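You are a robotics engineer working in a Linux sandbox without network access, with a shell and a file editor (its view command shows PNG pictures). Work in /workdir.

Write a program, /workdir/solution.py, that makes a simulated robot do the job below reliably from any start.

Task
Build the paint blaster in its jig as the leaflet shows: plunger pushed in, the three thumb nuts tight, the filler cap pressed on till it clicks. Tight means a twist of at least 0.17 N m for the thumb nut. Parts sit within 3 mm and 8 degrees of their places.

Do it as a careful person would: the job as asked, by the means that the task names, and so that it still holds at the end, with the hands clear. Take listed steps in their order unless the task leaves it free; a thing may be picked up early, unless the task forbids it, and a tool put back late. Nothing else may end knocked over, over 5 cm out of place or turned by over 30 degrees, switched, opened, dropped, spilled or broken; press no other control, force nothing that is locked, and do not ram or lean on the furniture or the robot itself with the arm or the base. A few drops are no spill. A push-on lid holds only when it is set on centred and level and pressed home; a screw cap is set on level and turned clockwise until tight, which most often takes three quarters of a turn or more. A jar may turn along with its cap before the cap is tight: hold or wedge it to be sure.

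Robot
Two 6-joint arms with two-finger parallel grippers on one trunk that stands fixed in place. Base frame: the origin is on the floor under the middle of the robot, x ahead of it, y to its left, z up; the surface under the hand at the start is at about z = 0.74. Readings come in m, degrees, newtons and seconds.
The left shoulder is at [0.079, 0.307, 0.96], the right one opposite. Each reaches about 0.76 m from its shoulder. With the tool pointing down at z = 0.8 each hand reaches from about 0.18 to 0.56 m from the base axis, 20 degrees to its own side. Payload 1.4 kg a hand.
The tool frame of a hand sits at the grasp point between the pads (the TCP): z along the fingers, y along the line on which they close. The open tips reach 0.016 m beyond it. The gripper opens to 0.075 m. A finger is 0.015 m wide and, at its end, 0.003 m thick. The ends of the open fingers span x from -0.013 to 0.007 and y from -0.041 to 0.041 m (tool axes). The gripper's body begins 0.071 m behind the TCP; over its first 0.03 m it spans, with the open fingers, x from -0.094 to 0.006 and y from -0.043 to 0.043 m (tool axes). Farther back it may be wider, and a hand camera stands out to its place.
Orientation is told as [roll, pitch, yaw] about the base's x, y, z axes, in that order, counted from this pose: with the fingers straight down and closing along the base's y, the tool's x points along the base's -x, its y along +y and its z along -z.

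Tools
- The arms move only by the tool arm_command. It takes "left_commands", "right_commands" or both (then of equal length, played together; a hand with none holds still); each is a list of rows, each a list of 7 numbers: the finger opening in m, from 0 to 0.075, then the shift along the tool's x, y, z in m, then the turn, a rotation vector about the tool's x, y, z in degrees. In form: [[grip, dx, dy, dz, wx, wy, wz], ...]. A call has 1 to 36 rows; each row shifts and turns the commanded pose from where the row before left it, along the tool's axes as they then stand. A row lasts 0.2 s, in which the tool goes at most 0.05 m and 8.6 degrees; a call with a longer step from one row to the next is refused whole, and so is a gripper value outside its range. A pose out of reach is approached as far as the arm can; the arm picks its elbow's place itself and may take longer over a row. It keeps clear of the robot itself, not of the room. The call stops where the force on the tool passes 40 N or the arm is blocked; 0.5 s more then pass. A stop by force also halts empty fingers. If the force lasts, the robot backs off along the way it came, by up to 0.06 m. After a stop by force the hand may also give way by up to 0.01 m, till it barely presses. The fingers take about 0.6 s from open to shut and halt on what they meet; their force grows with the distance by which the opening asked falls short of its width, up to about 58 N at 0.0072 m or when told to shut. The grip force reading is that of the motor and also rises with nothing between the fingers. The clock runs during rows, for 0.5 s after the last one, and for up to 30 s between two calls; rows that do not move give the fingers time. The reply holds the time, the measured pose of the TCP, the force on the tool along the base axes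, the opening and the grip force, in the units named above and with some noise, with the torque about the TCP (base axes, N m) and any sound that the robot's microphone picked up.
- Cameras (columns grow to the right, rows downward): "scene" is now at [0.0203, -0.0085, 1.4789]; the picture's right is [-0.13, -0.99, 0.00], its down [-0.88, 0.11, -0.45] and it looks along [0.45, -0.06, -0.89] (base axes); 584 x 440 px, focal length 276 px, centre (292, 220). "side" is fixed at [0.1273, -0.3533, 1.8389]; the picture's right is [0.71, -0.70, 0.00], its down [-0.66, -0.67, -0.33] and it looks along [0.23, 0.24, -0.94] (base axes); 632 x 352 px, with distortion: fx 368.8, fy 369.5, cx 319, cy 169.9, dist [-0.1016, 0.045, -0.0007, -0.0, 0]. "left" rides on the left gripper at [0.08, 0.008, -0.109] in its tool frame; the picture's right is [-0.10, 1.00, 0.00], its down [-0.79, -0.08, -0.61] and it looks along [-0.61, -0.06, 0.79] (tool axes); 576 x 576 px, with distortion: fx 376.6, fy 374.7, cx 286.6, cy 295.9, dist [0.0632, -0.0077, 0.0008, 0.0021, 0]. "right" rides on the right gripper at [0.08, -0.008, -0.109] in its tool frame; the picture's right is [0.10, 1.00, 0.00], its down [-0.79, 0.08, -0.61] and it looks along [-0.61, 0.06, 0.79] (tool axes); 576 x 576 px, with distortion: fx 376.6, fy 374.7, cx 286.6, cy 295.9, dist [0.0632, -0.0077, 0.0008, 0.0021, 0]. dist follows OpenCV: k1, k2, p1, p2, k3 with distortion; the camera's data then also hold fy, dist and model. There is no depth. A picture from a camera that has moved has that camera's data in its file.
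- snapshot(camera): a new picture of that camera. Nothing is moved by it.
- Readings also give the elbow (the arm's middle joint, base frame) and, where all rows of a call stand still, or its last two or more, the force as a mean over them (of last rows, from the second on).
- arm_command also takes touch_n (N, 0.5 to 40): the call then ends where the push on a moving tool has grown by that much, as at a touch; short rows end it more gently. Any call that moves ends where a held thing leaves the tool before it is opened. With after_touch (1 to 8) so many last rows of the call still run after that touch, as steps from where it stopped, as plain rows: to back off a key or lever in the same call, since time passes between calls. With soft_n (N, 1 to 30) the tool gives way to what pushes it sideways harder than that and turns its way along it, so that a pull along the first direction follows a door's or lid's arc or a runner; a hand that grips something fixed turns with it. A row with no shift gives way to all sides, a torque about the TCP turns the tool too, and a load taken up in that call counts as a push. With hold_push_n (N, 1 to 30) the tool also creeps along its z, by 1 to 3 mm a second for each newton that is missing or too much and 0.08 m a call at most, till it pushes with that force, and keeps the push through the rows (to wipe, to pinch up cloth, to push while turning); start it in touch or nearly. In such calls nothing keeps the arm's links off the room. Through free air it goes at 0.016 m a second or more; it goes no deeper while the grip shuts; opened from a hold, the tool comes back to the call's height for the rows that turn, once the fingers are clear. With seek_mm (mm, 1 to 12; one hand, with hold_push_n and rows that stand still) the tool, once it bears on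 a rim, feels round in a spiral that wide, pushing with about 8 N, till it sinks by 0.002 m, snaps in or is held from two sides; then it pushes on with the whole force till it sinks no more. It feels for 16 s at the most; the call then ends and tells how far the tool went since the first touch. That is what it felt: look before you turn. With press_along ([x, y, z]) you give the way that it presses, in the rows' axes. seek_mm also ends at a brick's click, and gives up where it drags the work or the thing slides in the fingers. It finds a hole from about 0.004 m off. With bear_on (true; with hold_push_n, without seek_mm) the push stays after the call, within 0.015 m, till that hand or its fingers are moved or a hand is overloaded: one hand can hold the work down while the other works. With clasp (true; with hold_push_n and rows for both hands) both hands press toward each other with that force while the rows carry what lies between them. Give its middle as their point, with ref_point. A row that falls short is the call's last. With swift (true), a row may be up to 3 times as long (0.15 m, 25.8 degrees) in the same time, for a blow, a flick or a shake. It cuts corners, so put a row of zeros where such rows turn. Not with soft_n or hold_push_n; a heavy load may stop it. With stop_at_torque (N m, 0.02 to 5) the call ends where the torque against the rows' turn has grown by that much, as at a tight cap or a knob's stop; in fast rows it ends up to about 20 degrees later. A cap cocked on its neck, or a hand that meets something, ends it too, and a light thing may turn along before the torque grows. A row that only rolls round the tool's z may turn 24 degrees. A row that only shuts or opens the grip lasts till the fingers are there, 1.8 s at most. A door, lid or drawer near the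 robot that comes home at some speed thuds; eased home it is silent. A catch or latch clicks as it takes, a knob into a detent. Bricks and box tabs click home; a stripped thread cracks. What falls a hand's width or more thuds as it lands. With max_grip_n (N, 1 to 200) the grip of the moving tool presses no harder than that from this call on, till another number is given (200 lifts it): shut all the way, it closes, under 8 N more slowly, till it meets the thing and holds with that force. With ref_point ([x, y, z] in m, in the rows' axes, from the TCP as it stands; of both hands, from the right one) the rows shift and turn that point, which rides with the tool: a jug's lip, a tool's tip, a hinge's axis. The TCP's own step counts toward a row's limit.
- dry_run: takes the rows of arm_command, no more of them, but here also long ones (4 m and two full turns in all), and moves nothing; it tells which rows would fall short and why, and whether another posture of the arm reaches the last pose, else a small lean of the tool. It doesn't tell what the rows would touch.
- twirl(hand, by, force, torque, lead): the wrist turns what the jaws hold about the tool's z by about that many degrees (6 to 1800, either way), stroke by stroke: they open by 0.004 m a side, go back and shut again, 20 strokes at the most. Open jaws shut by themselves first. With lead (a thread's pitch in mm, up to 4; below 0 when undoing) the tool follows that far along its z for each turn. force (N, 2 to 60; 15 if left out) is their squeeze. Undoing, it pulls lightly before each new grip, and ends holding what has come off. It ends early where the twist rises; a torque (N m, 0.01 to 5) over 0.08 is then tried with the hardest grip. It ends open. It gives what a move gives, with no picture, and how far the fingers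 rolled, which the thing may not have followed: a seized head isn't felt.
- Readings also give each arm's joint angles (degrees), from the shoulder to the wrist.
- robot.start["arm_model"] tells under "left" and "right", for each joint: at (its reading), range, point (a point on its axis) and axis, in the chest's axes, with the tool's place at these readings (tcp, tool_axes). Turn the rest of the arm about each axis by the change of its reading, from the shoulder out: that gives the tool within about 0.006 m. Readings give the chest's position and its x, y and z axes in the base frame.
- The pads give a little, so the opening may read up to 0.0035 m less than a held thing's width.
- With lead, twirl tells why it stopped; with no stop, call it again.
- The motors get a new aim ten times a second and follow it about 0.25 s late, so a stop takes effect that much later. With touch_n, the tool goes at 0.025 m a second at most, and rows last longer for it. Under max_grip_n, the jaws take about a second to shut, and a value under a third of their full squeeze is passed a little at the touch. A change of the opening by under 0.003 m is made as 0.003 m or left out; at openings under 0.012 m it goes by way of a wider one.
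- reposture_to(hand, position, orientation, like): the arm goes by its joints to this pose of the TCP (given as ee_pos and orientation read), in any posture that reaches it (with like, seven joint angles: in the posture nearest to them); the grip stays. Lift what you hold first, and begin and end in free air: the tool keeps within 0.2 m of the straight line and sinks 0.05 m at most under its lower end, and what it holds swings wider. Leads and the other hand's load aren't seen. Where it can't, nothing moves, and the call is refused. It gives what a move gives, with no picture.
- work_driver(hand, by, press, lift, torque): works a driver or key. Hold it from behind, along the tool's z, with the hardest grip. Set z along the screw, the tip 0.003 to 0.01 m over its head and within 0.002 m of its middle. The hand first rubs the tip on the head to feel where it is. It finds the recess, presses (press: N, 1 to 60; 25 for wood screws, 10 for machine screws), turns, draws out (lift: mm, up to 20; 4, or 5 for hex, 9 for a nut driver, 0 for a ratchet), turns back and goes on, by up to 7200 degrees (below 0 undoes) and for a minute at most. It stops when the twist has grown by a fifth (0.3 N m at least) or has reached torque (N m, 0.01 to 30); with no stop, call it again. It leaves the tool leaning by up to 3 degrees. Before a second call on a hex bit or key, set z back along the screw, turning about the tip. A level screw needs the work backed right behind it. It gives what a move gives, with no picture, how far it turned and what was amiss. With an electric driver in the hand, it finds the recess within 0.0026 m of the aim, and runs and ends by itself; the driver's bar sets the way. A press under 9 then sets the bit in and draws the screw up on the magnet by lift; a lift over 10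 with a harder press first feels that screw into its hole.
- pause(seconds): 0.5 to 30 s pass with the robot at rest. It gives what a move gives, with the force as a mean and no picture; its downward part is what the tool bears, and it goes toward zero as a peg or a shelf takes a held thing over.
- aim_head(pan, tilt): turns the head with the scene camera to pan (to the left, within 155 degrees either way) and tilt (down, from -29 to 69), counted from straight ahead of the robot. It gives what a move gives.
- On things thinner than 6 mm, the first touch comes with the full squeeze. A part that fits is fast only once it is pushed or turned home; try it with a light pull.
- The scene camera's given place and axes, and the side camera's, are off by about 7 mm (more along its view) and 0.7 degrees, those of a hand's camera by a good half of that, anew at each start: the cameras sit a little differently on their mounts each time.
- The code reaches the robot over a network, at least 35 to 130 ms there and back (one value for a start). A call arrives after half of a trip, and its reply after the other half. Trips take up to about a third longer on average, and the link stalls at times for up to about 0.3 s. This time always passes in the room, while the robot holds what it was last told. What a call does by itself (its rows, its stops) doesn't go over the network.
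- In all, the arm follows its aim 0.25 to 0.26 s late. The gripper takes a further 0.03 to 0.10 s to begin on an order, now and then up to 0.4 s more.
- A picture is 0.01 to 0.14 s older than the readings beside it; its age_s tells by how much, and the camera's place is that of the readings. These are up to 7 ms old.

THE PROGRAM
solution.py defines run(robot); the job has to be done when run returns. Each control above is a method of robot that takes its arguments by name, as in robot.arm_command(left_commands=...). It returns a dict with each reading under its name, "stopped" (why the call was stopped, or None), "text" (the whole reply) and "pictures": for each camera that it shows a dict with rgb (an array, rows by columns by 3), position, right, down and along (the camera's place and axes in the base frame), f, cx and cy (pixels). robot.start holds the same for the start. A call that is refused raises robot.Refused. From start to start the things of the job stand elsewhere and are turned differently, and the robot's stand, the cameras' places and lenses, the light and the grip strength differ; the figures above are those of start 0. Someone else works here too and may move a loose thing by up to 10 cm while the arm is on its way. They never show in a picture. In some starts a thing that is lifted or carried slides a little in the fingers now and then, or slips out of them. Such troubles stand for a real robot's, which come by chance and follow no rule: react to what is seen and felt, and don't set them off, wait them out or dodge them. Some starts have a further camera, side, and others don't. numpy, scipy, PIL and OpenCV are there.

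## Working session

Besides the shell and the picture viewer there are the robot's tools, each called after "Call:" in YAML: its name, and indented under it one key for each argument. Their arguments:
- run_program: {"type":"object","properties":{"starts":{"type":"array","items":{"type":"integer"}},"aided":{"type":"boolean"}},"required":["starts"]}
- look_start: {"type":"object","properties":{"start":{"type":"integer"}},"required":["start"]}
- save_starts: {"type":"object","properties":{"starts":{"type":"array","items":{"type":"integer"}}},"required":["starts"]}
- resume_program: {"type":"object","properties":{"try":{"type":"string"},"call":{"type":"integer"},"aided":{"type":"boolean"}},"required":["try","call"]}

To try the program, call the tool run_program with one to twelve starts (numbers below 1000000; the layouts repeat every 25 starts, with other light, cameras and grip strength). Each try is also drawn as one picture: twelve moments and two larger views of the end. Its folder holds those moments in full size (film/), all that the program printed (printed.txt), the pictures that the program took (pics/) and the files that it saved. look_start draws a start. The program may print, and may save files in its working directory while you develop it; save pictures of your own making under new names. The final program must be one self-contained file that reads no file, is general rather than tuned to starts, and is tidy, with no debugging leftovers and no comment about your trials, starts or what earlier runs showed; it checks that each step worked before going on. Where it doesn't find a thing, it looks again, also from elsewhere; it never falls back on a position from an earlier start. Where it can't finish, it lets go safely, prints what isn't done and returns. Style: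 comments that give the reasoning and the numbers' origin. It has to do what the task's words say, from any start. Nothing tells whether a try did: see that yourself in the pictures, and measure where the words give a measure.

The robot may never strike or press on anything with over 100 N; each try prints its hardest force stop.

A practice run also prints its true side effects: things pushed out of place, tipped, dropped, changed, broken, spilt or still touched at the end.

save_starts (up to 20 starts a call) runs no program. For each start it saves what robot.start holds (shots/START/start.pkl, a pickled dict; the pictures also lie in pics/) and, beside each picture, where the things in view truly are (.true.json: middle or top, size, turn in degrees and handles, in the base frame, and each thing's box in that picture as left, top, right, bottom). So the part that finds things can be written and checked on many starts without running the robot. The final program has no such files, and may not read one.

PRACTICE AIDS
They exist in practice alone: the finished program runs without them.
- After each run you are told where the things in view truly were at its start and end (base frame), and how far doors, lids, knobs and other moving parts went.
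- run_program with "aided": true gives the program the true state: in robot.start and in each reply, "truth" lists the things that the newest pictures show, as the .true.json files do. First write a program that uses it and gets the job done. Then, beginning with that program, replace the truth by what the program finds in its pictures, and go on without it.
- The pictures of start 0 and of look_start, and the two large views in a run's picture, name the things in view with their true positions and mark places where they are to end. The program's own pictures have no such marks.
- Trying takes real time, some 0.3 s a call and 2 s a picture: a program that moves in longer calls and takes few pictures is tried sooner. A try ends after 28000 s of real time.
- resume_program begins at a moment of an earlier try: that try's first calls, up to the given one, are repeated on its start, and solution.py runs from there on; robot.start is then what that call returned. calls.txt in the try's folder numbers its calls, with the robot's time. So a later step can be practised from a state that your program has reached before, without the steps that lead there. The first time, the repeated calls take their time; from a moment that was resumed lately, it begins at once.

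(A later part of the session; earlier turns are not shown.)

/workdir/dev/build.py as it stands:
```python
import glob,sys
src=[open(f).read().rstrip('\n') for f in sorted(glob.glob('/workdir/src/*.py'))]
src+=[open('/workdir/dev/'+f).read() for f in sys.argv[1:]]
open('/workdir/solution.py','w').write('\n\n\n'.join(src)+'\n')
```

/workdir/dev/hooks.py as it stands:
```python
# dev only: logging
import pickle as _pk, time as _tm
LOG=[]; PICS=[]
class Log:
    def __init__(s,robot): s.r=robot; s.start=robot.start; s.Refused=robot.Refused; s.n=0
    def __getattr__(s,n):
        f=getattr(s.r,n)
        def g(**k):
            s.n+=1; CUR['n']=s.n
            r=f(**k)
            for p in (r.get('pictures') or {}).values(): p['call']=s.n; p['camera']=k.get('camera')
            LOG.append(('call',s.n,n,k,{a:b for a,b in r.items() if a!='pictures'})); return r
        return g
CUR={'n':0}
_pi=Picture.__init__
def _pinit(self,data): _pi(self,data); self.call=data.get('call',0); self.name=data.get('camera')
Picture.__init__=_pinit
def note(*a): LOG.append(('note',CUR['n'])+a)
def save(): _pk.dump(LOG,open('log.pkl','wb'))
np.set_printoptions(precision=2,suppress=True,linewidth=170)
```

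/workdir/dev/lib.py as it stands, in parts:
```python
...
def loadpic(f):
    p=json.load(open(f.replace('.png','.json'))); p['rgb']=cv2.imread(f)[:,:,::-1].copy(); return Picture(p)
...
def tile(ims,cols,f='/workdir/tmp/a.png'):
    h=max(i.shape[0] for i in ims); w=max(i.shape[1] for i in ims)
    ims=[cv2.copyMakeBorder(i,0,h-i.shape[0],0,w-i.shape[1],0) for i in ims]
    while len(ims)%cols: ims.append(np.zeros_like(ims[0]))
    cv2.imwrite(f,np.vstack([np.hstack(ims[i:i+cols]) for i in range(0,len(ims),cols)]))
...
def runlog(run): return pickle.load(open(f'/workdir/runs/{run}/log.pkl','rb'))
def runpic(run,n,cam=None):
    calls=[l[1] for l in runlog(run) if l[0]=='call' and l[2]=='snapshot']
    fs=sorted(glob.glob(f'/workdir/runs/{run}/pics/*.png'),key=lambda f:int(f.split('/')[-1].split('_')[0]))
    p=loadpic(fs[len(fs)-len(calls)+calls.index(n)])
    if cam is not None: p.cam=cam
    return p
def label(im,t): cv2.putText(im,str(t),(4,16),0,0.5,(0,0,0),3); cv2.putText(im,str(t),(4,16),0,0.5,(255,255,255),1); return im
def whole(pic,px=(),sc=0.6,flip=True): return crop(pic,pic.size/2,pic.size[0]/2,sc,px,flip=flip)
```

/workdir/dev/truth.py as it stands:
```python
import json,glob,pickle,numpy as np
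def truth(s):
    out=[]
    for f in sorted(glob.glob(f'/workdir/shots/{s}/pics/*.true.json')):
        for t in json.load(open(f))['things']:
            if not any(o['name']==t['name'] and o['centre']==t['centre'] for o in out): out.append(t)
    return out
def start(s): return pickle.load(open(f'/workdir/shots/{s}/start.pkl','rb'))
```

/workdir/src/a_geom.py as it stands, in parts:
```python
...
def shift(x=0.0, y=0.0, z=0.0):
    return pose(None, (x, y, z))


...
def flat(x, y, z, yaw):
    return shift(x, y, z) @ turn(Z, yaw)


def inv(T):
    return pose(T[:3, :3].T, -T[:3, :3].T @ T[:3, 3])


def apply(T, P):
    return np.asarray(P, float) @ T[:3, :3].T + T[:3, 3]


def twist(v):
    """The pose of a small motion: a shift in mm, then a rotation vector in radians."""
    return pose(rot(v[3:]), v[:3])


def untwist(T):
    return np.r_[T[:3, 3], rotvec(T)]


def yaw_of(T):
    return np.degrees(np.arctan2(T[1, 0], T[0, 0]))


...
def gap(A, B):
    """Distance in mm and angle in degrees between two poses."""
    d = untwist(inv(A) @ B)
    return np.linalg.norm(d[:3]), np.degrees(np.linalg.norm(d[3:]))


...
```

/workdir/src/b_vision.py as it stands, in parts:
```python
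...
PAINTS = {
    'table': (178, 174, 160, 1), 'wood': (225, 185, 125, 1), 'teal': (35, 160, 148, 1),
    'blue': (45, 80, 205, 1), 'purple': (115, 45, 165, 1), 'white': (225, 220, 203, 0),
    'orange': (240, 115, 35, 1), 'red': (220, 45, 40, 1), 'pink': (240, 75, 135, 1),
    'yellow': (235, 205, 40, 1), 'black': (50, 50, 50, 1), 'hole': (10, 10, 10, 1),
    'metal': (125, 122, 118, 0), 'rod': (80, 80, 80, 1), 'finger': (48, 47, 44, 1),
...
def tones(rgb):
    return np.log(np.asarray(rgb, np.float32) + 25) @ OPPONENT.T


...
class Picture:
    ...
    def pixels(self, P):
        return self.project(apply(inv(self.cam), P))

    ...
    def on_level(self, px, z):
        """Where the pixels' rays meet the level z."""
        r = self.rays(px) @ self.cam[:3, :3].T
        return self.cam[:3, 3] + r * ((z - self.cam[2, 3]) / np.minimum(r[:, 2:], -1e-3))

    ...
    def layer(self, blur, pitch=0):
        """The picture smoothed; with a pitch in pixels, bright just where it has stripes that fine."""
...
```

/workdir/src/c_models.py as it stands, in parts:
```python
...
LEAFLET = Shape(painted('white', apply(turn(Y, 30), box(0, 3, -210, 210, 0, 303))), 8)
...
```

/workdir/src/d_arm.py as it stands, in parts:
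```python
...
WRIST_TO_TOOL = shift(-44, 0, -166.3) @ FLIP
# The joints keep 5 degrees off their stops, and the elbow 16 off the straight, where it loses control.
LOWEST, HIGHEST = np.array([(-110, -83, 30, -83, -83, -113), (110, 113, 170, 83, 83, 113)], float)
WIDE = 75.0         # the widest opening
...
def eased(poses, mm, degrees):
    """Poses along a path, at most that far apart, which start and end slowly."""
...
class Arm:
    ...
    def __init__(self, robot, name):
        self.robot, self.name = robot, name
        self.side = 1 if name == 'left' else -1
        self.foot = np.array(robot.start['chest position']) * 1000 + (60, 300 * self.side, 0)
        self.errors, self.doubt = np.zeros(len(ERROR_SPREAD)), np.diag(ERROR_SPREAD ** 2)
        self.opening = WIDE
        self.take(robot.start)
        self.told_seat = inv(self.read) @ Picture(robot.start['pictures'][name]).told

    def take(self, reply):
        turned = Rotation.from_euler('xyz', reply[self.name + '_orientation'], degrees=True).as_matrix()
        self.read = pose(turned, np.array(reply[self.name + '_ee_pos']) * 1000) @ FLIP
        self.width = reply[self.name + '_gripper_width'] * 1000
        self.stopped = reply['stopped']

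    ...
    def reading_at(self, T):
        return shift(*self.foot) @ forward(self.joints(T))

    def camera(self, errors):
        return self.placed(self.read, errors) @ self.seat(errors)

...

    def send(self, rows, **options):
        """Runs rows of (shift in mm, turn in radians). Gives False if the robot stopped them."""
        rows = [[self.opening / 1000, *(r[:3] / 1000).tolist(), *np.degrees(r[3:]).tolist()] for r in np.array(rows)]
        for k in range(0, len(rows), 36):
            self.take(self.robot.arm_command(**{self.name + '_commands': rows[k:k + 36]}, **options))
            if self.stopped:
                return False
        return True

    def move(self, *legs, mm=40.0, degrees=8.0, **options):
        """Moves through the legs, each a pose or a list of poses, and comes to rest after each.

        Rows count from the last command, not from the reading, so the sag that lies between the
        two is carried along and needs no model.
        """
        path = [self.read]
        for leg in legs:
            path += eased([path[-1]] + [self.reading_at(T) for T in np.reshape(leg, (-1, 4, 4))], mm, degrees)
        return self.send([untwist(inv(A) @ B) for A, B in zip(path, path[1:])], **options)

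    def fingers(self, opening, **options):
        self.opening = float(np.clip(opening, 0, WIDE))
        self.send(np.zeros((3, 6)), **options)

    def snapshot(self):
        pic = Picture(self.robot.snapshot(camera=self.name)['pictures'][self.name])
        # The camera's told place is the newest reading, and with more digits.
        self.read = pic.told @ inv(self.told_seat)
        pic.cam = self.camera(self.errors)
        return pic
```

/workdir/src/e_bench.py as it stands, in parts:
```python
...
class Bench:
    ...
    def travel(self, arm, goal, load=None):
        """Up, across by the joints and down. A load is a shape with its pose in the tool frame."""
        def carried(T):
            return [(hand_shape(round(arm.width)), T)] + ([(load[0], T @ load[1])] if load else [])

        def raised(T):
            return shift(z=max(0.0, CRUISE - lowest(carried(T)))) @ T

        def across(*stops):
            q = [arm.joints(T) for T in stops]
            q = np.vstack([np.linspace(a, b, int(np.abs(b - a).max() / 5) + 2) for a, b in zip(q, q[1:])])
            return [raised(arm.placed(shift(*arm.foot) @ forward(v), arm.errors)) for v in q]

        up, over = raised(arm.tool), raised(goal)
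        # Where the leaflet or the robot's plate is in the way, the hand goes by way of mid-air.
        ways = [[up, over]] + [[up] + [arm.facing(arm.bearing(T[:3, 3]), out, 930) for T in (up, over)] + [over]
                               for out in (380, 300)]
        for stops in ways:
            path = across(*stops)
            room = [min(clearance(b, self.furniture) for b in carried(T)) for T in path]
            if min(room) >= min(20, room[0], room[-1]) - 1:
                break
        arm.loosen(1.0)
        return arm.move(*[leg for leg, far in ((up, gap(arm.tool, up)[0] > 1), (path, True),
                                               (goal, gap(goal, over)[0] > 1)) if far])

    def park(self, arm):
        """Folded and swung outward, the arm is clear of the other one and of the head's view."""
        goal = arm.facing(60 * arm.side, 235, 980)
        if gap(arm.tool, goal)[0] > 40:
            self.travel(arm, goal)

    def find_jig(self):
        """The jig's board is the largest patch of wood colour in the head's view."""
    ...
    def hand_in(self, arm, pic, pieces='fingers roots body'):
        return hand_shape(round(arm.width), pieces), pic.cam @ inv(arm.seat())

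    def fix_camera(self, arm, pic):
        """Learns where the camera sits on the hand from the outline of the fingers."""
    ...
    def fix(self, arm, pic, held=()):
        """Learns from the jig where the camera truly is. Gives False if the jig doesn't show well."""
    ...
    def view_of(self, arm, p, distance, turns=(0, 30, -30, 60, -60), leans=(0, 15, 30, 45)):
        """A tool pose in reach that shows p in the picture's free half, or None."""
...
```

View /workdir/tmp/a.png

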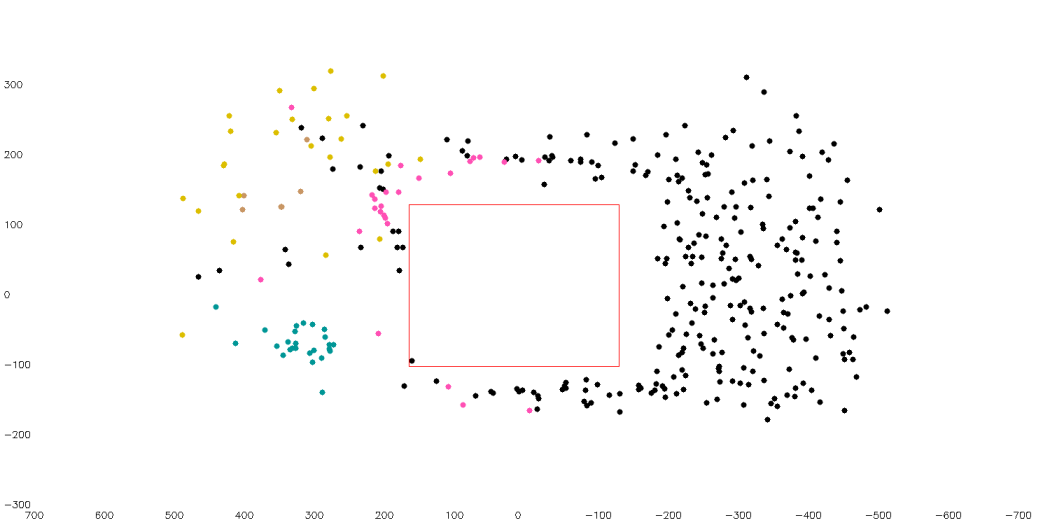

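```bash
cd /workdir; python - <<'EOF'
p='/workdir/src/d_arm.py'; s=open(p).read()
s=s.replace("the elbow 16 off the straight","the elbow 22 off the straight").replace("(-110, -83, 30,","(-110, -83, 36,")
s=s.replace('''        self.take(robot.start)
''','''        self.take(robot.start)
        self.aim = self.read
''')
a=s.index('    def send('); b=s.index('    def fingers(')
s=s[:a]+'''    def send(self, rows, **options):
        """Runs rows of (shift in mm, turn in radians). Gives False if the robot stopped them."""
        for k in range(0, len(rows), 36):
            batch = [[self.opening / 1000, *(r[:3] / 1000).tolist(), *np.degrees(r[3:]).tolist()] for r in rows[k:k + 36]]
            self.take(self.robot.arm_command(**{self.name + '_commands': batch}, **options))
            for row in rows[k:k + 36]:
                self.aim = self.aim @ twist(row)
            if self.stopped or 'hold_push_n' in options:
                self.aim = self.read
            if self.stopped:
                return False
        return True

    def move(self, *legs, mm=40.0, degrees=8.0, afresh=False, **options):
        """Moves through the legs, each a pose or a list of poses, and comes to rest after each.

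        Friction holds the tool a mm or two off its aim. A short move carries that lag along, as it
        will be much the same at the end; after a long one it is new, so that one aims afresh.
        """
        lag = np.eye(4) if afresh else inv(self.read) @ self.aim
        path = [self.aim]
        for leg in legs:
            path += eased([path[-1]] + [self.reading_at(T) @ lag for T in np.reshape(leg, (-1, 4, 4))], mm, degrees)
        done = self.send([untwist(inv(A) @ B) for A, B in zip(path, path[1:])], **options)
        if afresh:
            # The lag that returns every time is sag; counting it into the aim makes up for it.
            self.aim = self.aim @ twist(0.35 * untwist(inv(self.aim) @ self.read))
        return done

'''+s[b:]
open(p,'w').write(s)
p='/workdir/src/e_bench.py'; s=open(p).read()
s=s.replace("(goal, gap(goal, over)[0] > 1)) if far])","(goal, gap(goal, over)[0] > 1)) if far], afresh=True)")
open(p,'w').write(s)
EOF
cat > dev/x_survey.py <<'EOF'
def run(robot):
    robot=Log(robot)
    try:
        b=Bench(robot)
        for a in b.arms: b.park(a)
        b.find_jig(); note('jig',b.jig,b.furniture[1][1])
        for a in b.arms:
            s=a.side
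            for x,y,d,t in ((0,0,400,0),(0,0,280,70),(0,0,280,-70),(0,0,260,0),(200,110,360,0),(190,350,380,0),(-40,370,380,0),(-110,130,340,0)):
                T=b.view_of(a,apply(b.jig,(105-s*y,x,0)),d,[t+k for k in (0,-20,20,-40,40,-70,70)])
                if T is None: print('no view',a.name,x,y); continue
                if not b.travel(a,T): print(a.stopped)
                off=untwist(inv(a.tool)@T)*[1,1,1,57.3,57.3,57.3]
                pic=a.snapshot(); c0=pic.cam
                f=b.fix_camera(a,pic); c1=pic.cam; ok=b.fix(a,pic)
                note('view',a.name,pic.call,a.read,a.width,c1,pic.cam,ok,f.score,a.errors.copy(),T); note('off',a.name,off)
            note('errors',a.name,a.errors.copy(),a.doubt.copy())
            b.park(a)
    finally: save()
EOF
python dev/build.py hooks.py x_survey.py; python -c "import solution"
```

```text
(no output)
```

Call:
run_program:
  starts: [26,27,30,34,37,39,41,44]

```text
start 26: the program crashed; ended at 11 s after 8 calls; force stops 0; side effects: none; picture: runs/013_start26/film.png
truly, at the start (base frame, m): pump cylinder middle [0.39, -0.368, 0.754], turned -8.0 degrees; blaster plunger middle [0.512, 0.405, 0.749], turned -14.0 degrees; valve block middle [0.498, -0.49, 0.753], turned 121.0 degrees; blaster barrel middle [0.319, -0.425, 0.748], turned 166.0 degrees; nozzle middle [0.24, -0.283, 0.749], turned 74.0 degrees; blaster trigger middle [0.616, -0.312, 0.746], turned -14.0 degrees; trigger spring middle [0.409, 0.353, 0.746], turned -115.0 degrees; air chamber middle [0.536, -0.303, 0.753], turned -172.0 degrees; blaster tank middle [0.488, 0.118, 0.761], turned 153.0 degrees; blaster cover middle [0.303, 0.196, 0.754], turned 91.0 degrees; filler cap middle [0.369, -0.287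, 0.746], turned -104.0 degrees; thumb nut middle [0.551, -0.238, 0.745], turned -101.0 degrees; thumb nut middle [0.376, -0.48, 0.745], turned 137.0 degrees; thumb nut middle [0.475, -0.423, 0.745], turned -131.0 degrees; studded blaster shell middle [0.375, -0.084, 0.771], turned -90.0 degrees; plunger rest middle [0.5, 0.265, 0.745], turned -90.0 degrees
truly, at the end (base frame, m): pump cylinder middle [0.39, -0.368, 0.754], turned -8.0 degrees; blaster plunger middle [0.512, 0.405, 0.749], turned -14.0 degrees; valve block middle [0.498, -0.49, 0.753], turned 121.0 degrees; blaster barrel middle [0.319, -0.425, 0.748], turned 166.0 degrees; nozzle middle [0.24, -0.283, 0.749], turned 74.0 degrees; blaster trigger middle [0.616, -0.312, 0.746], turned -14.0 degrees; trigger spring middle [0.409, 0.353, 0.746], turned -115.0 degrees; air chamber middle [0.536, -0.303, 0.753], turned -172.0 degrees; blaster tank middle [0.488, 0.118, 0.761], turned 153.0 degrees; blaster cover middle [0.303, 0.196, 0.754], turned 91.0 degrees; filler cap middle [0.369, -0.287, 0.746], turned -104.0 degrees; thumb nut middle [0.551, -0.238, 0.745], turned -101.0 degrees; thumb nut middle [0.376, -0.48, 0.745], turned 137.0 degrees; thumb nut middle [0.475, -0.423, 0.745], turned -131.0 degrees
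Traceback (most recent call last):
  File "solution.py", line 1010, in run
    b.find_jig(); note('jig',b.jig,b.furniture[1][1])
    ~~~~~~~~~~^^
  File "solution.py", line 927, in find_jig
    raise Failed('the jig is not in sight')
<run_path>.Failed: the jig is not in sight

start 27: the program ran to its end; ended at 71 s after 37 calls; force stops 0; side effects: none; picture: runs/013_start27/film.png
truly, at the start (base frame, m): pump cylinder middle [0.6, -0.335, 0.754], turned 72.0 degrees; blaster plunger middle [0.594, 0.433, 0.75], turned -95.0 degrees; valve block middle [0.444, -0.454, 0.753], turned 97.0 degrees; blaster barrel middle [0.488, -0.302, 0.748], turned 6.0 degrees; nozzle middle [0.352, -0.375, 0.749], turned -126.0 degrees; blaster trigger middle [0.418, -0.264, 0.746], turned -164.0 degrees; trigger spring middle [0.509, 0.146, 0.746], turned -169.0 degrees; air chamber middle [0.455, -0.374, 0.753], turned -59.0 degrees; blaster tank middle [0.598, 0.181, 0.761], turned -156.0 degrees; blaster cover middle [0.396, 0.302, 0.754], turned -103.0 degrees; filler cap middle [0.359, -0.263, 0.746], turned -113.0 degrees; thumb nut middle [0.344, 0.139, 0.745], turned -11.0 degrees; thumb nut middle [0.311, -0.051, 0.745], turned -37.0 degrees; thumb nut middle [0.346, -0.137, 0.745], turned 109.0 degrees; studded blaster shell middle [0.475, -0.034, 0.771], turned -90.0 degrees
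truly, at the end (base frame, m): pump cylinder middle [0.6, -0.335, 0.754], turned 72.0 degrees; blaster plunger middle [0.594, 0.433, 0.75], turned -95.0 degrees; valve block middle [0.444, -0.454, 0.753], turned 97.0 degrees; blaster barrel middle [0.488, -0.302, 0.748], turned 6.0 degrees; nozzle middle [0.352, -0.375, 0.749], turned -126.0 degrees; blaster trigger middle [0.418, -0.264, 0.746], turned -164.0 degrees; trigger spring middle [0.509, 0.146, 0.746], turned -169.0 degrees; air chamber middle [0.455, -0.374, 0.753], turned -59.0 degrees; blaster tank middle [0.598, 0.181, 0.761], turned -156.0 degrees; blaster cover middle [0.396, 0.302, 0.754], turned -103.0 degrees; filler cap middle [0.359, -0.263, 0.746], turned -113.0 degrees; thumb nut middle [0.344, 0.139, 0.745], turned -11.0 degrees; thumb nut middle [0.311, -0.051, 0.745], turned -37.0 degrees; thumb nut middle [0.346, -0.137, 0.745], turned 109.0 degrees

start 30: the program ran to its end; ended at 76 s after 37 calls; force stops 0; side effects: none; picture: runs/013_start30/film.png
truly, at the start (base frame, m): pump cylinder middle [0.579, -0.361, 0.754], turned 77.0 degrees; blaster plunger middle [0.568, 0.166, 0.749], turned -71.0 degrees; valve block middle [0.469, -0.323, 0.753], turned 69.0 degrees; blaster barrel middle [0.458, -0.242, 0.748], turned 70.0 degrees; nozzle middle [0.239, -0.146, 0.749], turned 146.0 degrees; blaster trigger middle [0.23, -0.002, 0.746], turned -145.0 degrees; air chamber middle [0.546, -0.24, 0.753], turned 56.0 degrees; blaster tank middle [0.396, 0.394, 0.761], turned 63.0 degrees; blaster cover middle [0.234, 0.306, 0.754], turned -101.0 degrees; filler cap middle [0.539, -0.189, 0.746], turned 105.0 degrees; thumb nut middle [0.358, -0.24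, 0.745], turned -55.0 degrees; thumb nut middle [0.564, -0.079, 0.745], turned -6.0 degrees; thumb nut middle [0.449, -0.429, 0.745], turned -16.0 degrees; studded blaster shell middle [0.375, 0.017, 0.771], turned -90.0 degrees; plunger rest middle [0.5, 0.365, 0.745], turned -90.0 degrees
truly, at the end (base frame, m): pump cylinder middle [0.579, -0.361, 0.754], turned 77.0 degrees; blaster plunger middle [0.568, 0.166, 0.749], turned -71.0 degrees; valve block middle [0.469, -0.323, 0.753], turned 69.0 degrees; blaster barrel middle [0.458, -0.242, 0.748], turned 70.0 degrees; nozzle middle [0.239, -0.146, 0.749], turned 146.0 degrees; blaster trigger middle [0.23, -0.002, 0.746], turned -145.0 degrees; air chamber middle [0.546, -0.24, 0.753], turned 56.0 degrees; blaster tank middle [0.396, 0.394, 0.761], turned 63.0 degrees; blaster cover middle [0.234, 0.306, 0.754], turned -101.0 degrees; filler cap middle [0.539, -0.189, 0.746], turned 105.0 degrees; thumb nut middle [0.358, -0.24, 0.745], turned -55.0 degrees; thumb nut middle [0.564, -0.079, 0.745], turned -6.0 degrees; thumb nut middle [0.449, -0.429, 0.745], turned -16.0 degrees; plunger rest middle [0.5, 0.365, 0.745], turned -90.0 degrees

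start 34: the program ran to its end; ended at 74 s after 37 calls; force stops 0; side effects: none; picture: runs/013_start34/film.png
truly, at the start (base frame, m): pump cylinder middle [0.567, -0.517, 0.754], turned 18.0 degrees; blaster plunger middle [0.666, 0.267, 0.749], turned -127.0 degrees; valve block middle [0.523, -0.317, 0.753], turned -99.0 degrees; blaster barrel middle [0.298, -0.338, 0.748], turned 33.0 degrees; nozzle middle [0.442, -0.317, 0.749], turned 102.0 degrees; blaster trigger middle [0.233, -0.219, 0.746], turned -56.0 degrees; trigger spring middle [0.418, 0.254, 0.746], turned -45.0 degrees; air chamber middle [0.404, -0.473, 0.753], turned 144.0 degrees; blaster tank middle [0.493, 0.123, 0.761], turned -96.0 degrees; blaster cover middle [0.284, 0.207, 0.754], turned -95.0 degrees; filler cap middle [0.225, -0.358, 0.746], turned -1.0 degrees; thumb nut middle [0.287, -0.419, 0.745], turned 32.0 degrees; thumb nut middle [0.231, -0.458, 0.745], turned 64.0 degrees; thumb nut middle [0.353, -0.562, 0.745], turned -178.0 degrees; studded blaster shell middle [0.375, -0.084, 0.771], turned -90.0 degrees; plunger rest middle [0.5, 0.265, 0.745], turned -90.0 degrees
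truly, at the end (base frame, m): pump cylinder middle [0.567, -0.517, 0.754], turned 18.0 degrees; blaster plunger middle [0.666, 0.267, 0.749], turned -127.0 degrees; valve block middle [0.523, -0.317, 0.753], turned -99.0 degrees; blaster barrel middle [0.298, -0.338, 0.748], turned 33.0 degrees; nozzle middle [0.442, -0.317, 0.749], turned 102.0 degrees; blaster trigger middle [0.233, -0.219, 0.746], turned -56.0 degrees; trigger spring middle [0.418, 0.254, 0.746], turned -45.0 degrees; air chamber middle [0.404, -0.473, 0.753], turned 144.0 degrees; blaster tank middle [0.493, 0.123, 0.761], turned -96.0 degrees; blaster cover middle [0.284, 0.207, 0.754], turned -95.0 degrees; filler cap middle [0.225, -0.358, 0.746], turned -1.0 degrees; thumb nut middle [0.287, -0.419, 0.745], turned 32.0 degrees; thumb nut middle [0.231, -0.458, 0.745], turned 64.0 degrees; thumb nut middle [0.353, -0.562, 0.745], turned -178.0 degrees

start 37: the program ran to its end; ended at 73 s after 37 calls; force stops 0; side effects: none; picture: runs/013_start37/film.png
truly, at the start (base frame, m): pump cylinder middle [0.59, -0.136, 0.754], turned 137.0 degrees; blaster plunger middle [0.697, 0.38, 0.749], turned 102.0 degrees; valve block middle [0.432, -0.243, 0.753], turned -37.0 degrees; blaster barrel middle [0.382, -0.339, 0.748], turned 74.0 degrees; nozzle middle [0.328, -0.083, 0.749], turned -64.0 degrees; blaster trigger middle [0.672, 0.131, 0.746], turned -4.0 degrees; trigger spring middle [0.696, 0.229, 0.746], turned 146.0 degrees; air chamber middle [0.556, -0.279, 0.753], turned -109.0 degrees; blaster tank middle [0.576, 0.314, 0.761], turned -90.0 degrees; blaster cover middle [0.43, 0.444, 0.754], turned -78.0 degrees; filler cap middle [0.691,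 -0.011, 0.746], turned -106.0 degrees; thumb nut middle [0.525, -0.206, 0.745], turned -139.0 degrees; thumb nut middle [0.39, -0.151, 0.745], turned -82.0 degrees; thumb nut middle [0.491, -0.135, 0.745], turned 110.0 degrees; studded blaster shell middle [0.475, 0.117, 0.771], turned -90.0 degrees; plunger rest middle [0.6, 0.465, 0.745], turned -90.0 degrees
truly, at the end (base frame, m): pump cylinder middle [0.59, -0.136, 0.754], turned 137.0 degrees; blaster plunger middle [0.697, 0.38, 0.749], turned 102.0 degrees; valve block middle [0.432, -0.243, 0.753], turned -37.0 degrees; blaster barrel middle [0.382, -0.339, 0.748], turned 74.0 degrees; nozzle middle [0.328, -0.083, 0.749], turned -64.0 degrees; blaster trigger middle [0.672, 0.131, 0.746], turned -4.0 degrees; trigger spring middle [0.696, 0.229, 0.746], turned 146.0 degrees; air chamber middle [0.556, -0.279, 0.753], turned -109.0 degrees; blaster tank middle [0.576, 0.314, 0.761], turned -90.0 degrees; blaster cover middle [0.43, 0.444, 0.754], turned -78.0 degrees; filler cap middle [0.691, -0.011, 0.746], turned -106.0 degrees; thumb nut middle [0.525, -0.206, 0.745], turned -139.0 degrees; thumb nut middle [0.39, -0.151, 0.745], turned -82.0 degrees; thumb nut middle [0.491, -0.135, 0.745], turned 110.0 degrees

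start 39: the program ran to its end; ended at 70 s after 37 calls; force stops 0; side effects: none; picture: runs/013_start39/film.png
truly, at the start (base frame, m): pump cylinder middle [0.57, -0.362, 0.754], turned -26.0 degrees; blaster plunger middle [0.73, 0.439, 0.749], turned -35.0 degrees; valve block middle [0.554, -0.264, 0.753], turned 161.0 degrees; blaster barrel middle [0.417, -0.189, 0.748], turned 47.0 degrees; nozzle middle [0.565, -0.429, 0.749], turned -175.0 degrees; blaster trigger middle [0.668, -0.063, 0.746], turned -139.0 degrees; trigger spring middle [0.68, 0.106, 0.746], turned 31.0 degrees; air chamber middle [0.345, -0.146, 0.753], turned 158.0 degrees; blaster tank middle [0.584, 0.216, 0.761], turned 91.0 degrees; blaster cover middle [0.424, 0.388, 0.754], turned 94.0 degrees; filler cap middle [0.416, -0.42, 0.746], turned -116.0 degrees; thumb nut middle [0.34, 0.028, 0.745], turned 74.0 degrees; thumb nut middle [0.526, -0.186, 0.745], turned -119.0 degrees; thumb nut middle [0.369, -0.26, 0.745], turned 32.0 degrees; studded blaster shell middle [0.475, 0.016, 0.771], turned -90.0 degrees
truly, at the end (base frame, m): pump cylinder middle [0.57, -0.362, 0.754], turned -26.0 degrees; blaster plunger middle [0.73, 0.439, 0.749], turned -35.0 degrees; valve block middle [0.554, -0.264, 0.753], turned 161.0 degrees; blaster barrel middle [0.417, -0.189, 0.748], turned 47.0 degrees; nozzle middle [0.565, -0.429, 0.749], turned -175.0 degrees; blaster trigger middle [0.668, -0.063, 0.746], turned -139.0 degrees; trigger spring middle [0.68, 0.106, 0.746], turned 31.0 degrees; air chamber middle [0.345, -0.146, 0.753], turned 158.0 degrees; blaster tank middle [0.584, 0.216, 0.761], turned 91.0 degrees; blaster cover middle [0.424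, 0.388, 0.754], turned 94.0 degrees; filler cap middle [0.416, -0.42, 0.746], turned -116.0 degrees; thumb nut middle [0.34, 0.028, 0.745], turned 74.0 degrees; thumb nut middle [0.526, -0.186, 0.745], turned -119.0 degrees; thumb nut middle [0.369, -0.26, 0.745], turned 32.0 degrees

start 41: the program ran to its end; ended at 69 s after 37 calls; force stops 0; side effects: none; picture: runs/013_start41/film.png
truly, at the start (base frame, m): pump cylinder middle [0.539, -0.407, 0.754], turned 80.0 degrees; blaster plunger middle [0.687, 0.272, 0.752], turned -175.0 degrees; valve block middle [0.666, -0.068, 0.753], turned 1.0 degrees; blaster barrel middle [0.611, -0.456, 0.748], turned -132.0 degrees; nozzle middle [0.69, -0.475, 0.749], turned -19.0 degrees; blaster trigger middle [0.384, -0.449, 0.746], turned -170.0 degrees; trigger spring middle [0.542, 0.201, 0.746], turned -72.0 degrees; air chamber middle [0.344, -0.23, 0.753], turned -112.0 degrees; blaster tank middle [0.621, 0.147, 0.761], turned -2.0 degrees; blaster cover middle [0.391, 0.274, 0.754], turned 85.0 degrees; filler cap middle [0.455, -0.355, 0.746], turned 52.0 degrees; thumb nut middle [0.454, -0.277, 0.745], turned 51.0 degrees; thumb nut middle [0.336, 0.015, 0.745], turned -76.0 degrees; thumb nut middle [0.35, -0.312, 0.745], turned -152.0 degrees; studded blaster shell middle [0.475, -0.034, 0.771], turned -90.0 degrees
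truly, at the end (base frame, m): pump cylinder middle [0.539, -0.407, 0.754], turned 80.0 degrees; blaster plunger middle [0.687, 0.272, 0.752], turned -175.0 degrees; valve block middle [0.666, -0.068, 0.753], turned 1.0 degrees; blaster barrel middle [0.611, -0.456, 0.748], turned -132.0 degrees; nozzle middle [0.69, -0.475, 0.749], turned -19.0 degrees; blaster trigger middle [0.384, -0.449, 0.746], turned -170.0 degrees; trigger spring middle [0.542, 0.201, 0.746], turned -72.0 degrees; air chamber middle [0.344, -0.23, 0.753], turned -112.0 degrees; blaster tank middle [0.621, 0.147, 0.761], turned -2.0 degrees; blaster cover middle [0.391, 0.274, 0.754], turned 85.0 degrees; filler cap middle [0.455, -0.355, 0.746], turned 52.0 degrees; thumb nut middle [0.454, -0.277, 0.745], turned 51.0 degrees; thumb nut middle [0.336, 0.015, 0.745], turned -76.0 degrees; thumb nut middle [0.35, -0.312, 0.745], turned -152.0 degrees

start 44: the program ran to its end; ended at 70 s after 37 calls; force stops 0; side effects: none; picture: runs/013_start44/film.png
truly, at the start (base frame, m): pump cylinder middle [0.591, -0.107, 0.754], turned -37.0 degrees; blaster plunger middle [0.719, 0.419, 0.749], turned -38.0 degrees; valve block middle [0.363, -0.201, 0.753], turned -129.0 degrees; blaster barrel middle [0.298, -0.28, 0.748], turned -162.0 degrees; nozzle middle [0.485, -0.269, 0.749], turned -85.0 degrees; blaster trigger middle [0.291, 0.058, 0.746], turned -27.0 degrees; trigger spring middle [0.515, 0.306, 0.746], turned 68.0 degrees; air chamber middle [0.582, 0.09, 0.753], turned 19.0 degrees; blaster tank middle [0.369, 0.327, 0.761], turned -105.0 degrees; blaster cover middle [0.408, 0.559, 0.754], turned 89.0 degrees; filler cap middle [0.399, -0.14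, 0.746], turned -171.0 degrees; thumb nut middle [0.315, -0.071, 0.745], turned -133.0 degrees; thumb nut middle [0.587, -0.343, 0.745], turned 104.0 degrees; thumb nut middle [0.445, -0.184, 0.745], turned -175.0 degrees; plunger rest middle [0.55, 0.465, 0.745], turned -90.0 degrees
truly, at the end (base frame, m): pump cylinder middle [0.591, -0.107, 0.754], turned -37.0 degrees; blaster plunger middle [0.719, 0.419, 0.749], turned -38.0 degrees; valve block middle [0.363, -0.201, 0.753], turned -129.0 degrees; blaster barrel middle [0.298, -0.28, 0.748], turned -162.0 degrees; nozzle middle [0.485, -0.269, 0.749], turned -85.0 degrees; blaster trigger middle [0.291, 0.058, 0.746], turned -27.0 degrees; trigger spring middle [0.515, 0.306, 0.746], turned 68.0 degrees; air chamber middle [0.582, 0.09, 0.753], turned 19.0 degrees; blaster tank middle [0.369, 0.327, 0.761], turned -105.0 degrees; blaster cover middle [0.408, 0.559, 0.754], turned 89.0 degrees; filler cap middle [0.399, -0.14, 0.746], turned -171.0 degrees; thumb nut middle [0.315, -0.071, 0.745], turned -133.0 degrees; thumb nut middle [0.587, -0.343, 0.745], turned 104.0 degrees; thumb nut middle [0.445, -0.184, 0.745], turned -175.0 degrees; plunger rest middle [0.55, 0.465, 0.745], turned -90.0 degrees
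```

```bash
cd /workdir/dev; cat > t3.py <<'EOF'
from lib import *
from truth import *
ims=[]
for f in sorted(glob.glob('../runs/013_start26/pics/*scene.png'))[1:3]:
    pic=loadpic(f); hue=tones(pic.layer(0.6))[...,1:]
    d=np.linalg.norm(hue-tones(PAINTS['wood'][:3])[1:],axis=2)
    ims+=[pic.rgb[:,:,::-1],cv2.cvtColor(np.clip(d*500,0,255).astype(np.uint8),cv2.COLOR_GRAY2BGR)]
tile(ims[:2],2)
for run in sorted(glob.glob('../runs/013_*'))[1:]:
    run=run.split('/')[-1]; L=runlog(run)
    for h in ('left','right'):
        V=[l for l in L if l[2]=='view' and l[3]==h]; O=np.array([l[4] for l in L if l[2]=='off' and l[3]==h])
        print(run[4:],h[0],' '.join('%.1f/%.1f'%gap(l[7],l[8]) if l[9] else '-' for l in V),'f',min(round(l[10],2) for l in V),'off',np.abs(O).max(0).round(1))
EOF
python t3.py
```

```text
start27 l 8.4/2.4 1.0/0.3 1.7/0.2 1.3/0.1 1.5/0.4 - 4.1/0.6 0.7/0.5 f 0.76 off [1.9 2.4 3.3 0.3 0.6 0.4]
start27 r 5.6/6.0 3.4/0.3 1.0/0.4 1.4/0.2 1.1/0.3 - 2.8/0.7 1.2/0.5 f 0.67 off [2.2 2.  2.7 0.5 0.7 0.4]
start30 l 17.4/1.9 5.9/0.3 3.5/0.4 1.3/0.2 2.4/0.5 - 1.7/0.5 1.3/0.2 f 0.77 off [2.8 1.1 3.8 0.4 0.8 0.7]
start30 r 4.3/3.6 6.5/0.6 2.9/0.4 1.0/0.2 1.3/0.4 - 2.5/0.3 0.7/0.3 f 0.73 off [2.5 2.4 2.5 0.8 0.6 0.7]
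start34 l 20.0/3.4 4.3/0.4 1.6/0.3 1.9/0.1 1.4/0.2 - 2.9/0.3 0.9/0.5 f 0.6 off [3.1 3.6 3.3 0.4 0.6 0.3]
start34 r 22.1/3.0 2.8/0.2 3.8/0.6 0.2/0.2 4.2/0.5 - 1.8/0.2 0.8/0.3 f 0.74 off [1.5 1.  3.5 0.5 0.4 0.6]
start37 l 4.3/1.4 2.4/0.4 4.6/0.6 1.0/0.2 1.5/0.5 - - 1.1/0.4 f 0.73 off [3.  1.7 3.8 0.6 0.7 0.6]
start37 r 9.6/0.2 2.9/0.2 3.0/0.2 1.2/0.3 1.9/0.3 - 3.5/0.7 0.5/0.2 f 0.68 off [2.5 2.4 4.6 0.3 0.6 0.4]
start39 l 5.6/1.7 3.9/0.3 1.3/0.2 1.0/0.1 2.1/0.5 - 2.3/0.5 1.1/0.4 f 0.69 off [3.2 1.3 3.7 0.4 0.8 0.4]
start39 r 8.5/4.1 2.6/0.2 0.8/0.2 1.2/0.2 2.3/0.2 - 2.3/0.3 1.0/0.4 f 0.73 off [2.7 1.5 4.8 0.4 0.8 0.3]
start41 l 17.2/3.3 5.4/0.1 0.7/0.2 1.5/0.1 2.7/0.6 - 4.8/0.7 0.9/0.5 f 0.76 off [3.5 2.5 3.3 0.3 0.5 0.5]
start41 r 14.9/3.0 2.6/0.4 1.4/0.3 1.0/0.1 1.0/0.2 - 1.3/0.3 0.9/0.4 f 0.74 off [4.6 1.8 2.8 0.5 0.9 0.5]
start44 l 2.0/5.9 8.6/0.2 3.7/0.5 1.3/0.2 2.6/0.5 - - 1.5/0.4 f 0.71 off [2.9 1.6 2.6 0.2 0.8 0.7]
start44 r 3.7/2.7 4.3/0.4 3.7/0.2 1.0/0.3 2.1/0.4 - 2.2/1.0 0.4/0.3 f 0.66 off [3.2 2.  4.3 0.5 0.8 0.4]
```

View /workdir/tmp/a.png

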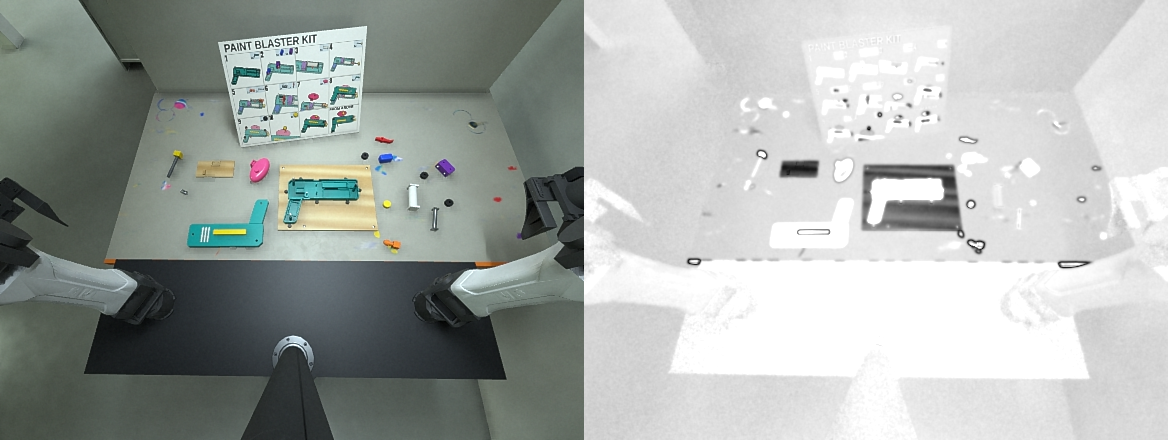

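```bash
cd /workdir/dev; cat >> lib.py <<'EOF'
class _R: pass
def survey_of(run):
    from truth import start,truth
    s=int(run.split('start')[1])%25; L=runlog(run); r=_R(); r.start=start(s); b=Bench(r)
    _,_,_,b.jig,lf=[l for l in L if l[2]=='jig'][0]; b.furniture.append((LEAFLET,lf)); pics=[]
    for a in b.arms:
        a.told_seat=None
        _,_,_,_,a.errors,a.doubt=[l for l in L if l[2]=='errors' and l[3]==a.name][0]
        for l in L:
            if l[2]=='view' and l[3]==a.name:
                p=runpic(run,l[4]); a.read=l[5]; a.told_seat=inv(a.read)@p.told
                p.cam=l[8] if l[9] else a.camera(a.errors*np.r_[np.ones(15),np.zeros(6)]); p.hand=b.hand_in(a,p); p.call=l[4]; pics.append(p)
    t=truth(s); S=[x for x in t if 'shell' in x['name']][0]['centre']
    M=b.jig@inv(flat(S[0]*1000,S[1]*1000,748,-90)@shift(-103.5,5,0))
    return b,pics,[(x['name'],apply(M,np.array(x['centre'])*1000),x['yaw']+yaw_of(M),x['tilt']) for x in t]
EOF
cat > t3.py <<'EOF'
from lib import *
pic=loadpic('../runs/013_start26/pics/004_scene.png')
print(pic.on_level([(490,95),(540,262),(156,93),(105,260)],740)-(375,-84,0))
b,pics,t=survey_of('013_start37')
tile([label(whole(p,[p.pixels(np.array([x[1] for x in t]))],0.7),p.call) for p in pics[:1]+pics[4:9]+pics[12:]],4)
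from truth import truth
for s in range(25):
    x=[x for x in truth(s) if 'plunger' in x['name'] and 'rest' not in x['name']][0]
    if x['tilt']!=4: print(s,x,[(y['centre'],y['yaw']) for y in truth(s) if 'rest' in y['name']])
    for y in truth(s):
        if y['tilt'] and 'plunger' not in y['name']: print(s,y['name'],y['tilt'],y['foot_top_z'],end='; ')
EOF
python t3.py
```

```text
Traceback (most recent call last):
  File "/workdir/dev/t3.py", line 2, in <module>
    pic=loadpic('../runs/013_start26/pics/004_scene.png')
  File "/workdir/dev/lib.py", line 5, in loadpic
    p=json.load(open(f.replace('.png','.json'))); p['rgb']=cv2.imread(f)[:,:,::-1].copy(); return Picture(p)
                ~~~~^^^^^^^^^^^^^^^^^^^^^^^^^^^
FileNotFoundError: [Errno 2] No such file or directory: '../runs/013_start26/pics/004_scene.json'
```

View /workdir/tmp/a.png

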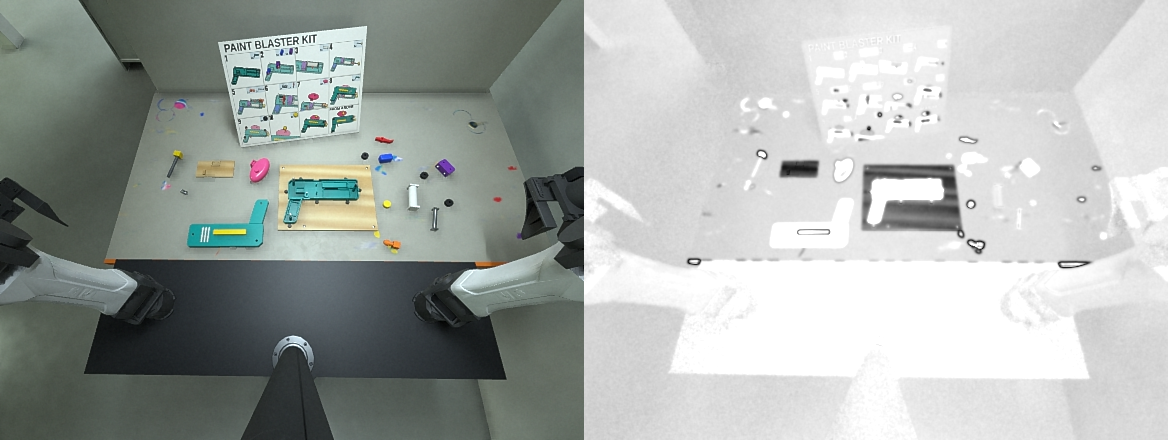

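```bash
cd /workdir/dev; sed -i "s#loadpic('../runs/013_start26/pics/004_scene.png')#loadpic(sorted(glob.glob('../runs/013_start26/pics/*scene.png'))[1])#" t3.py; python t3.py
```

```text
[[ 461.47 -680.15  740.  ]
 [-193.13 -636.93  740.  ]
 [ 467.59  616.06  740.  ]
 [-191.5   630.63  740.  ]]
0 {'name': 'blaster plunger', 'centre': [0.611, 0.346, 0.754], 'size': [0.096, 0.022, 0.022], 'yaw': -15.0, 'tilt': 3, 'foot_top_z': [0.74, 0.768], 'box': [227, 329, 246, 378]} [([0.566, 0.318, 0.745], -113.0)]
2 {'name': 'blaster plunger', 'centre': [0.594, 0.433, 0.75], 'size': [0.096, 0.022, 0.022], 'yaw': -95.0, 'tilt': 21, 'foot_top_z': [0.731, 0.77], 'box': [514, 324, 587, 348]} []
6 {'name': 'blaster plunger', 'centre': [0.609, 0.397, 0.752], 'size': [0.096, 0.022, 0.022], 'yaw': 171.0, 'tilt': 8, 'foot_top_z': [0.734, 0.769], 'box': [542, 321, 587, 377]} [([0.546, 0.37, 0.745], -107.0)]
16 {'name': 'blaster plunger', 'centre': [0.687, 0.272, 0.752], 'size': [0.096, 0.022, 0.022], 'yaw': -175.0, 'tilt': 8, 'foot_top_z': [0.734, 0.769]} []
17 {'name': 'blaster plunger', 'centre': [0.621, 0.345, 0.752], 'size': [0.096, 0.022, 0.022], 'yaw': -10.0, 'tilt': 8, 'foot_top_z': [0.734, 0.769], 'box': [454, 293, 477, 330]} [([0.646, 0.378, 0.745], -53.0)]
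```

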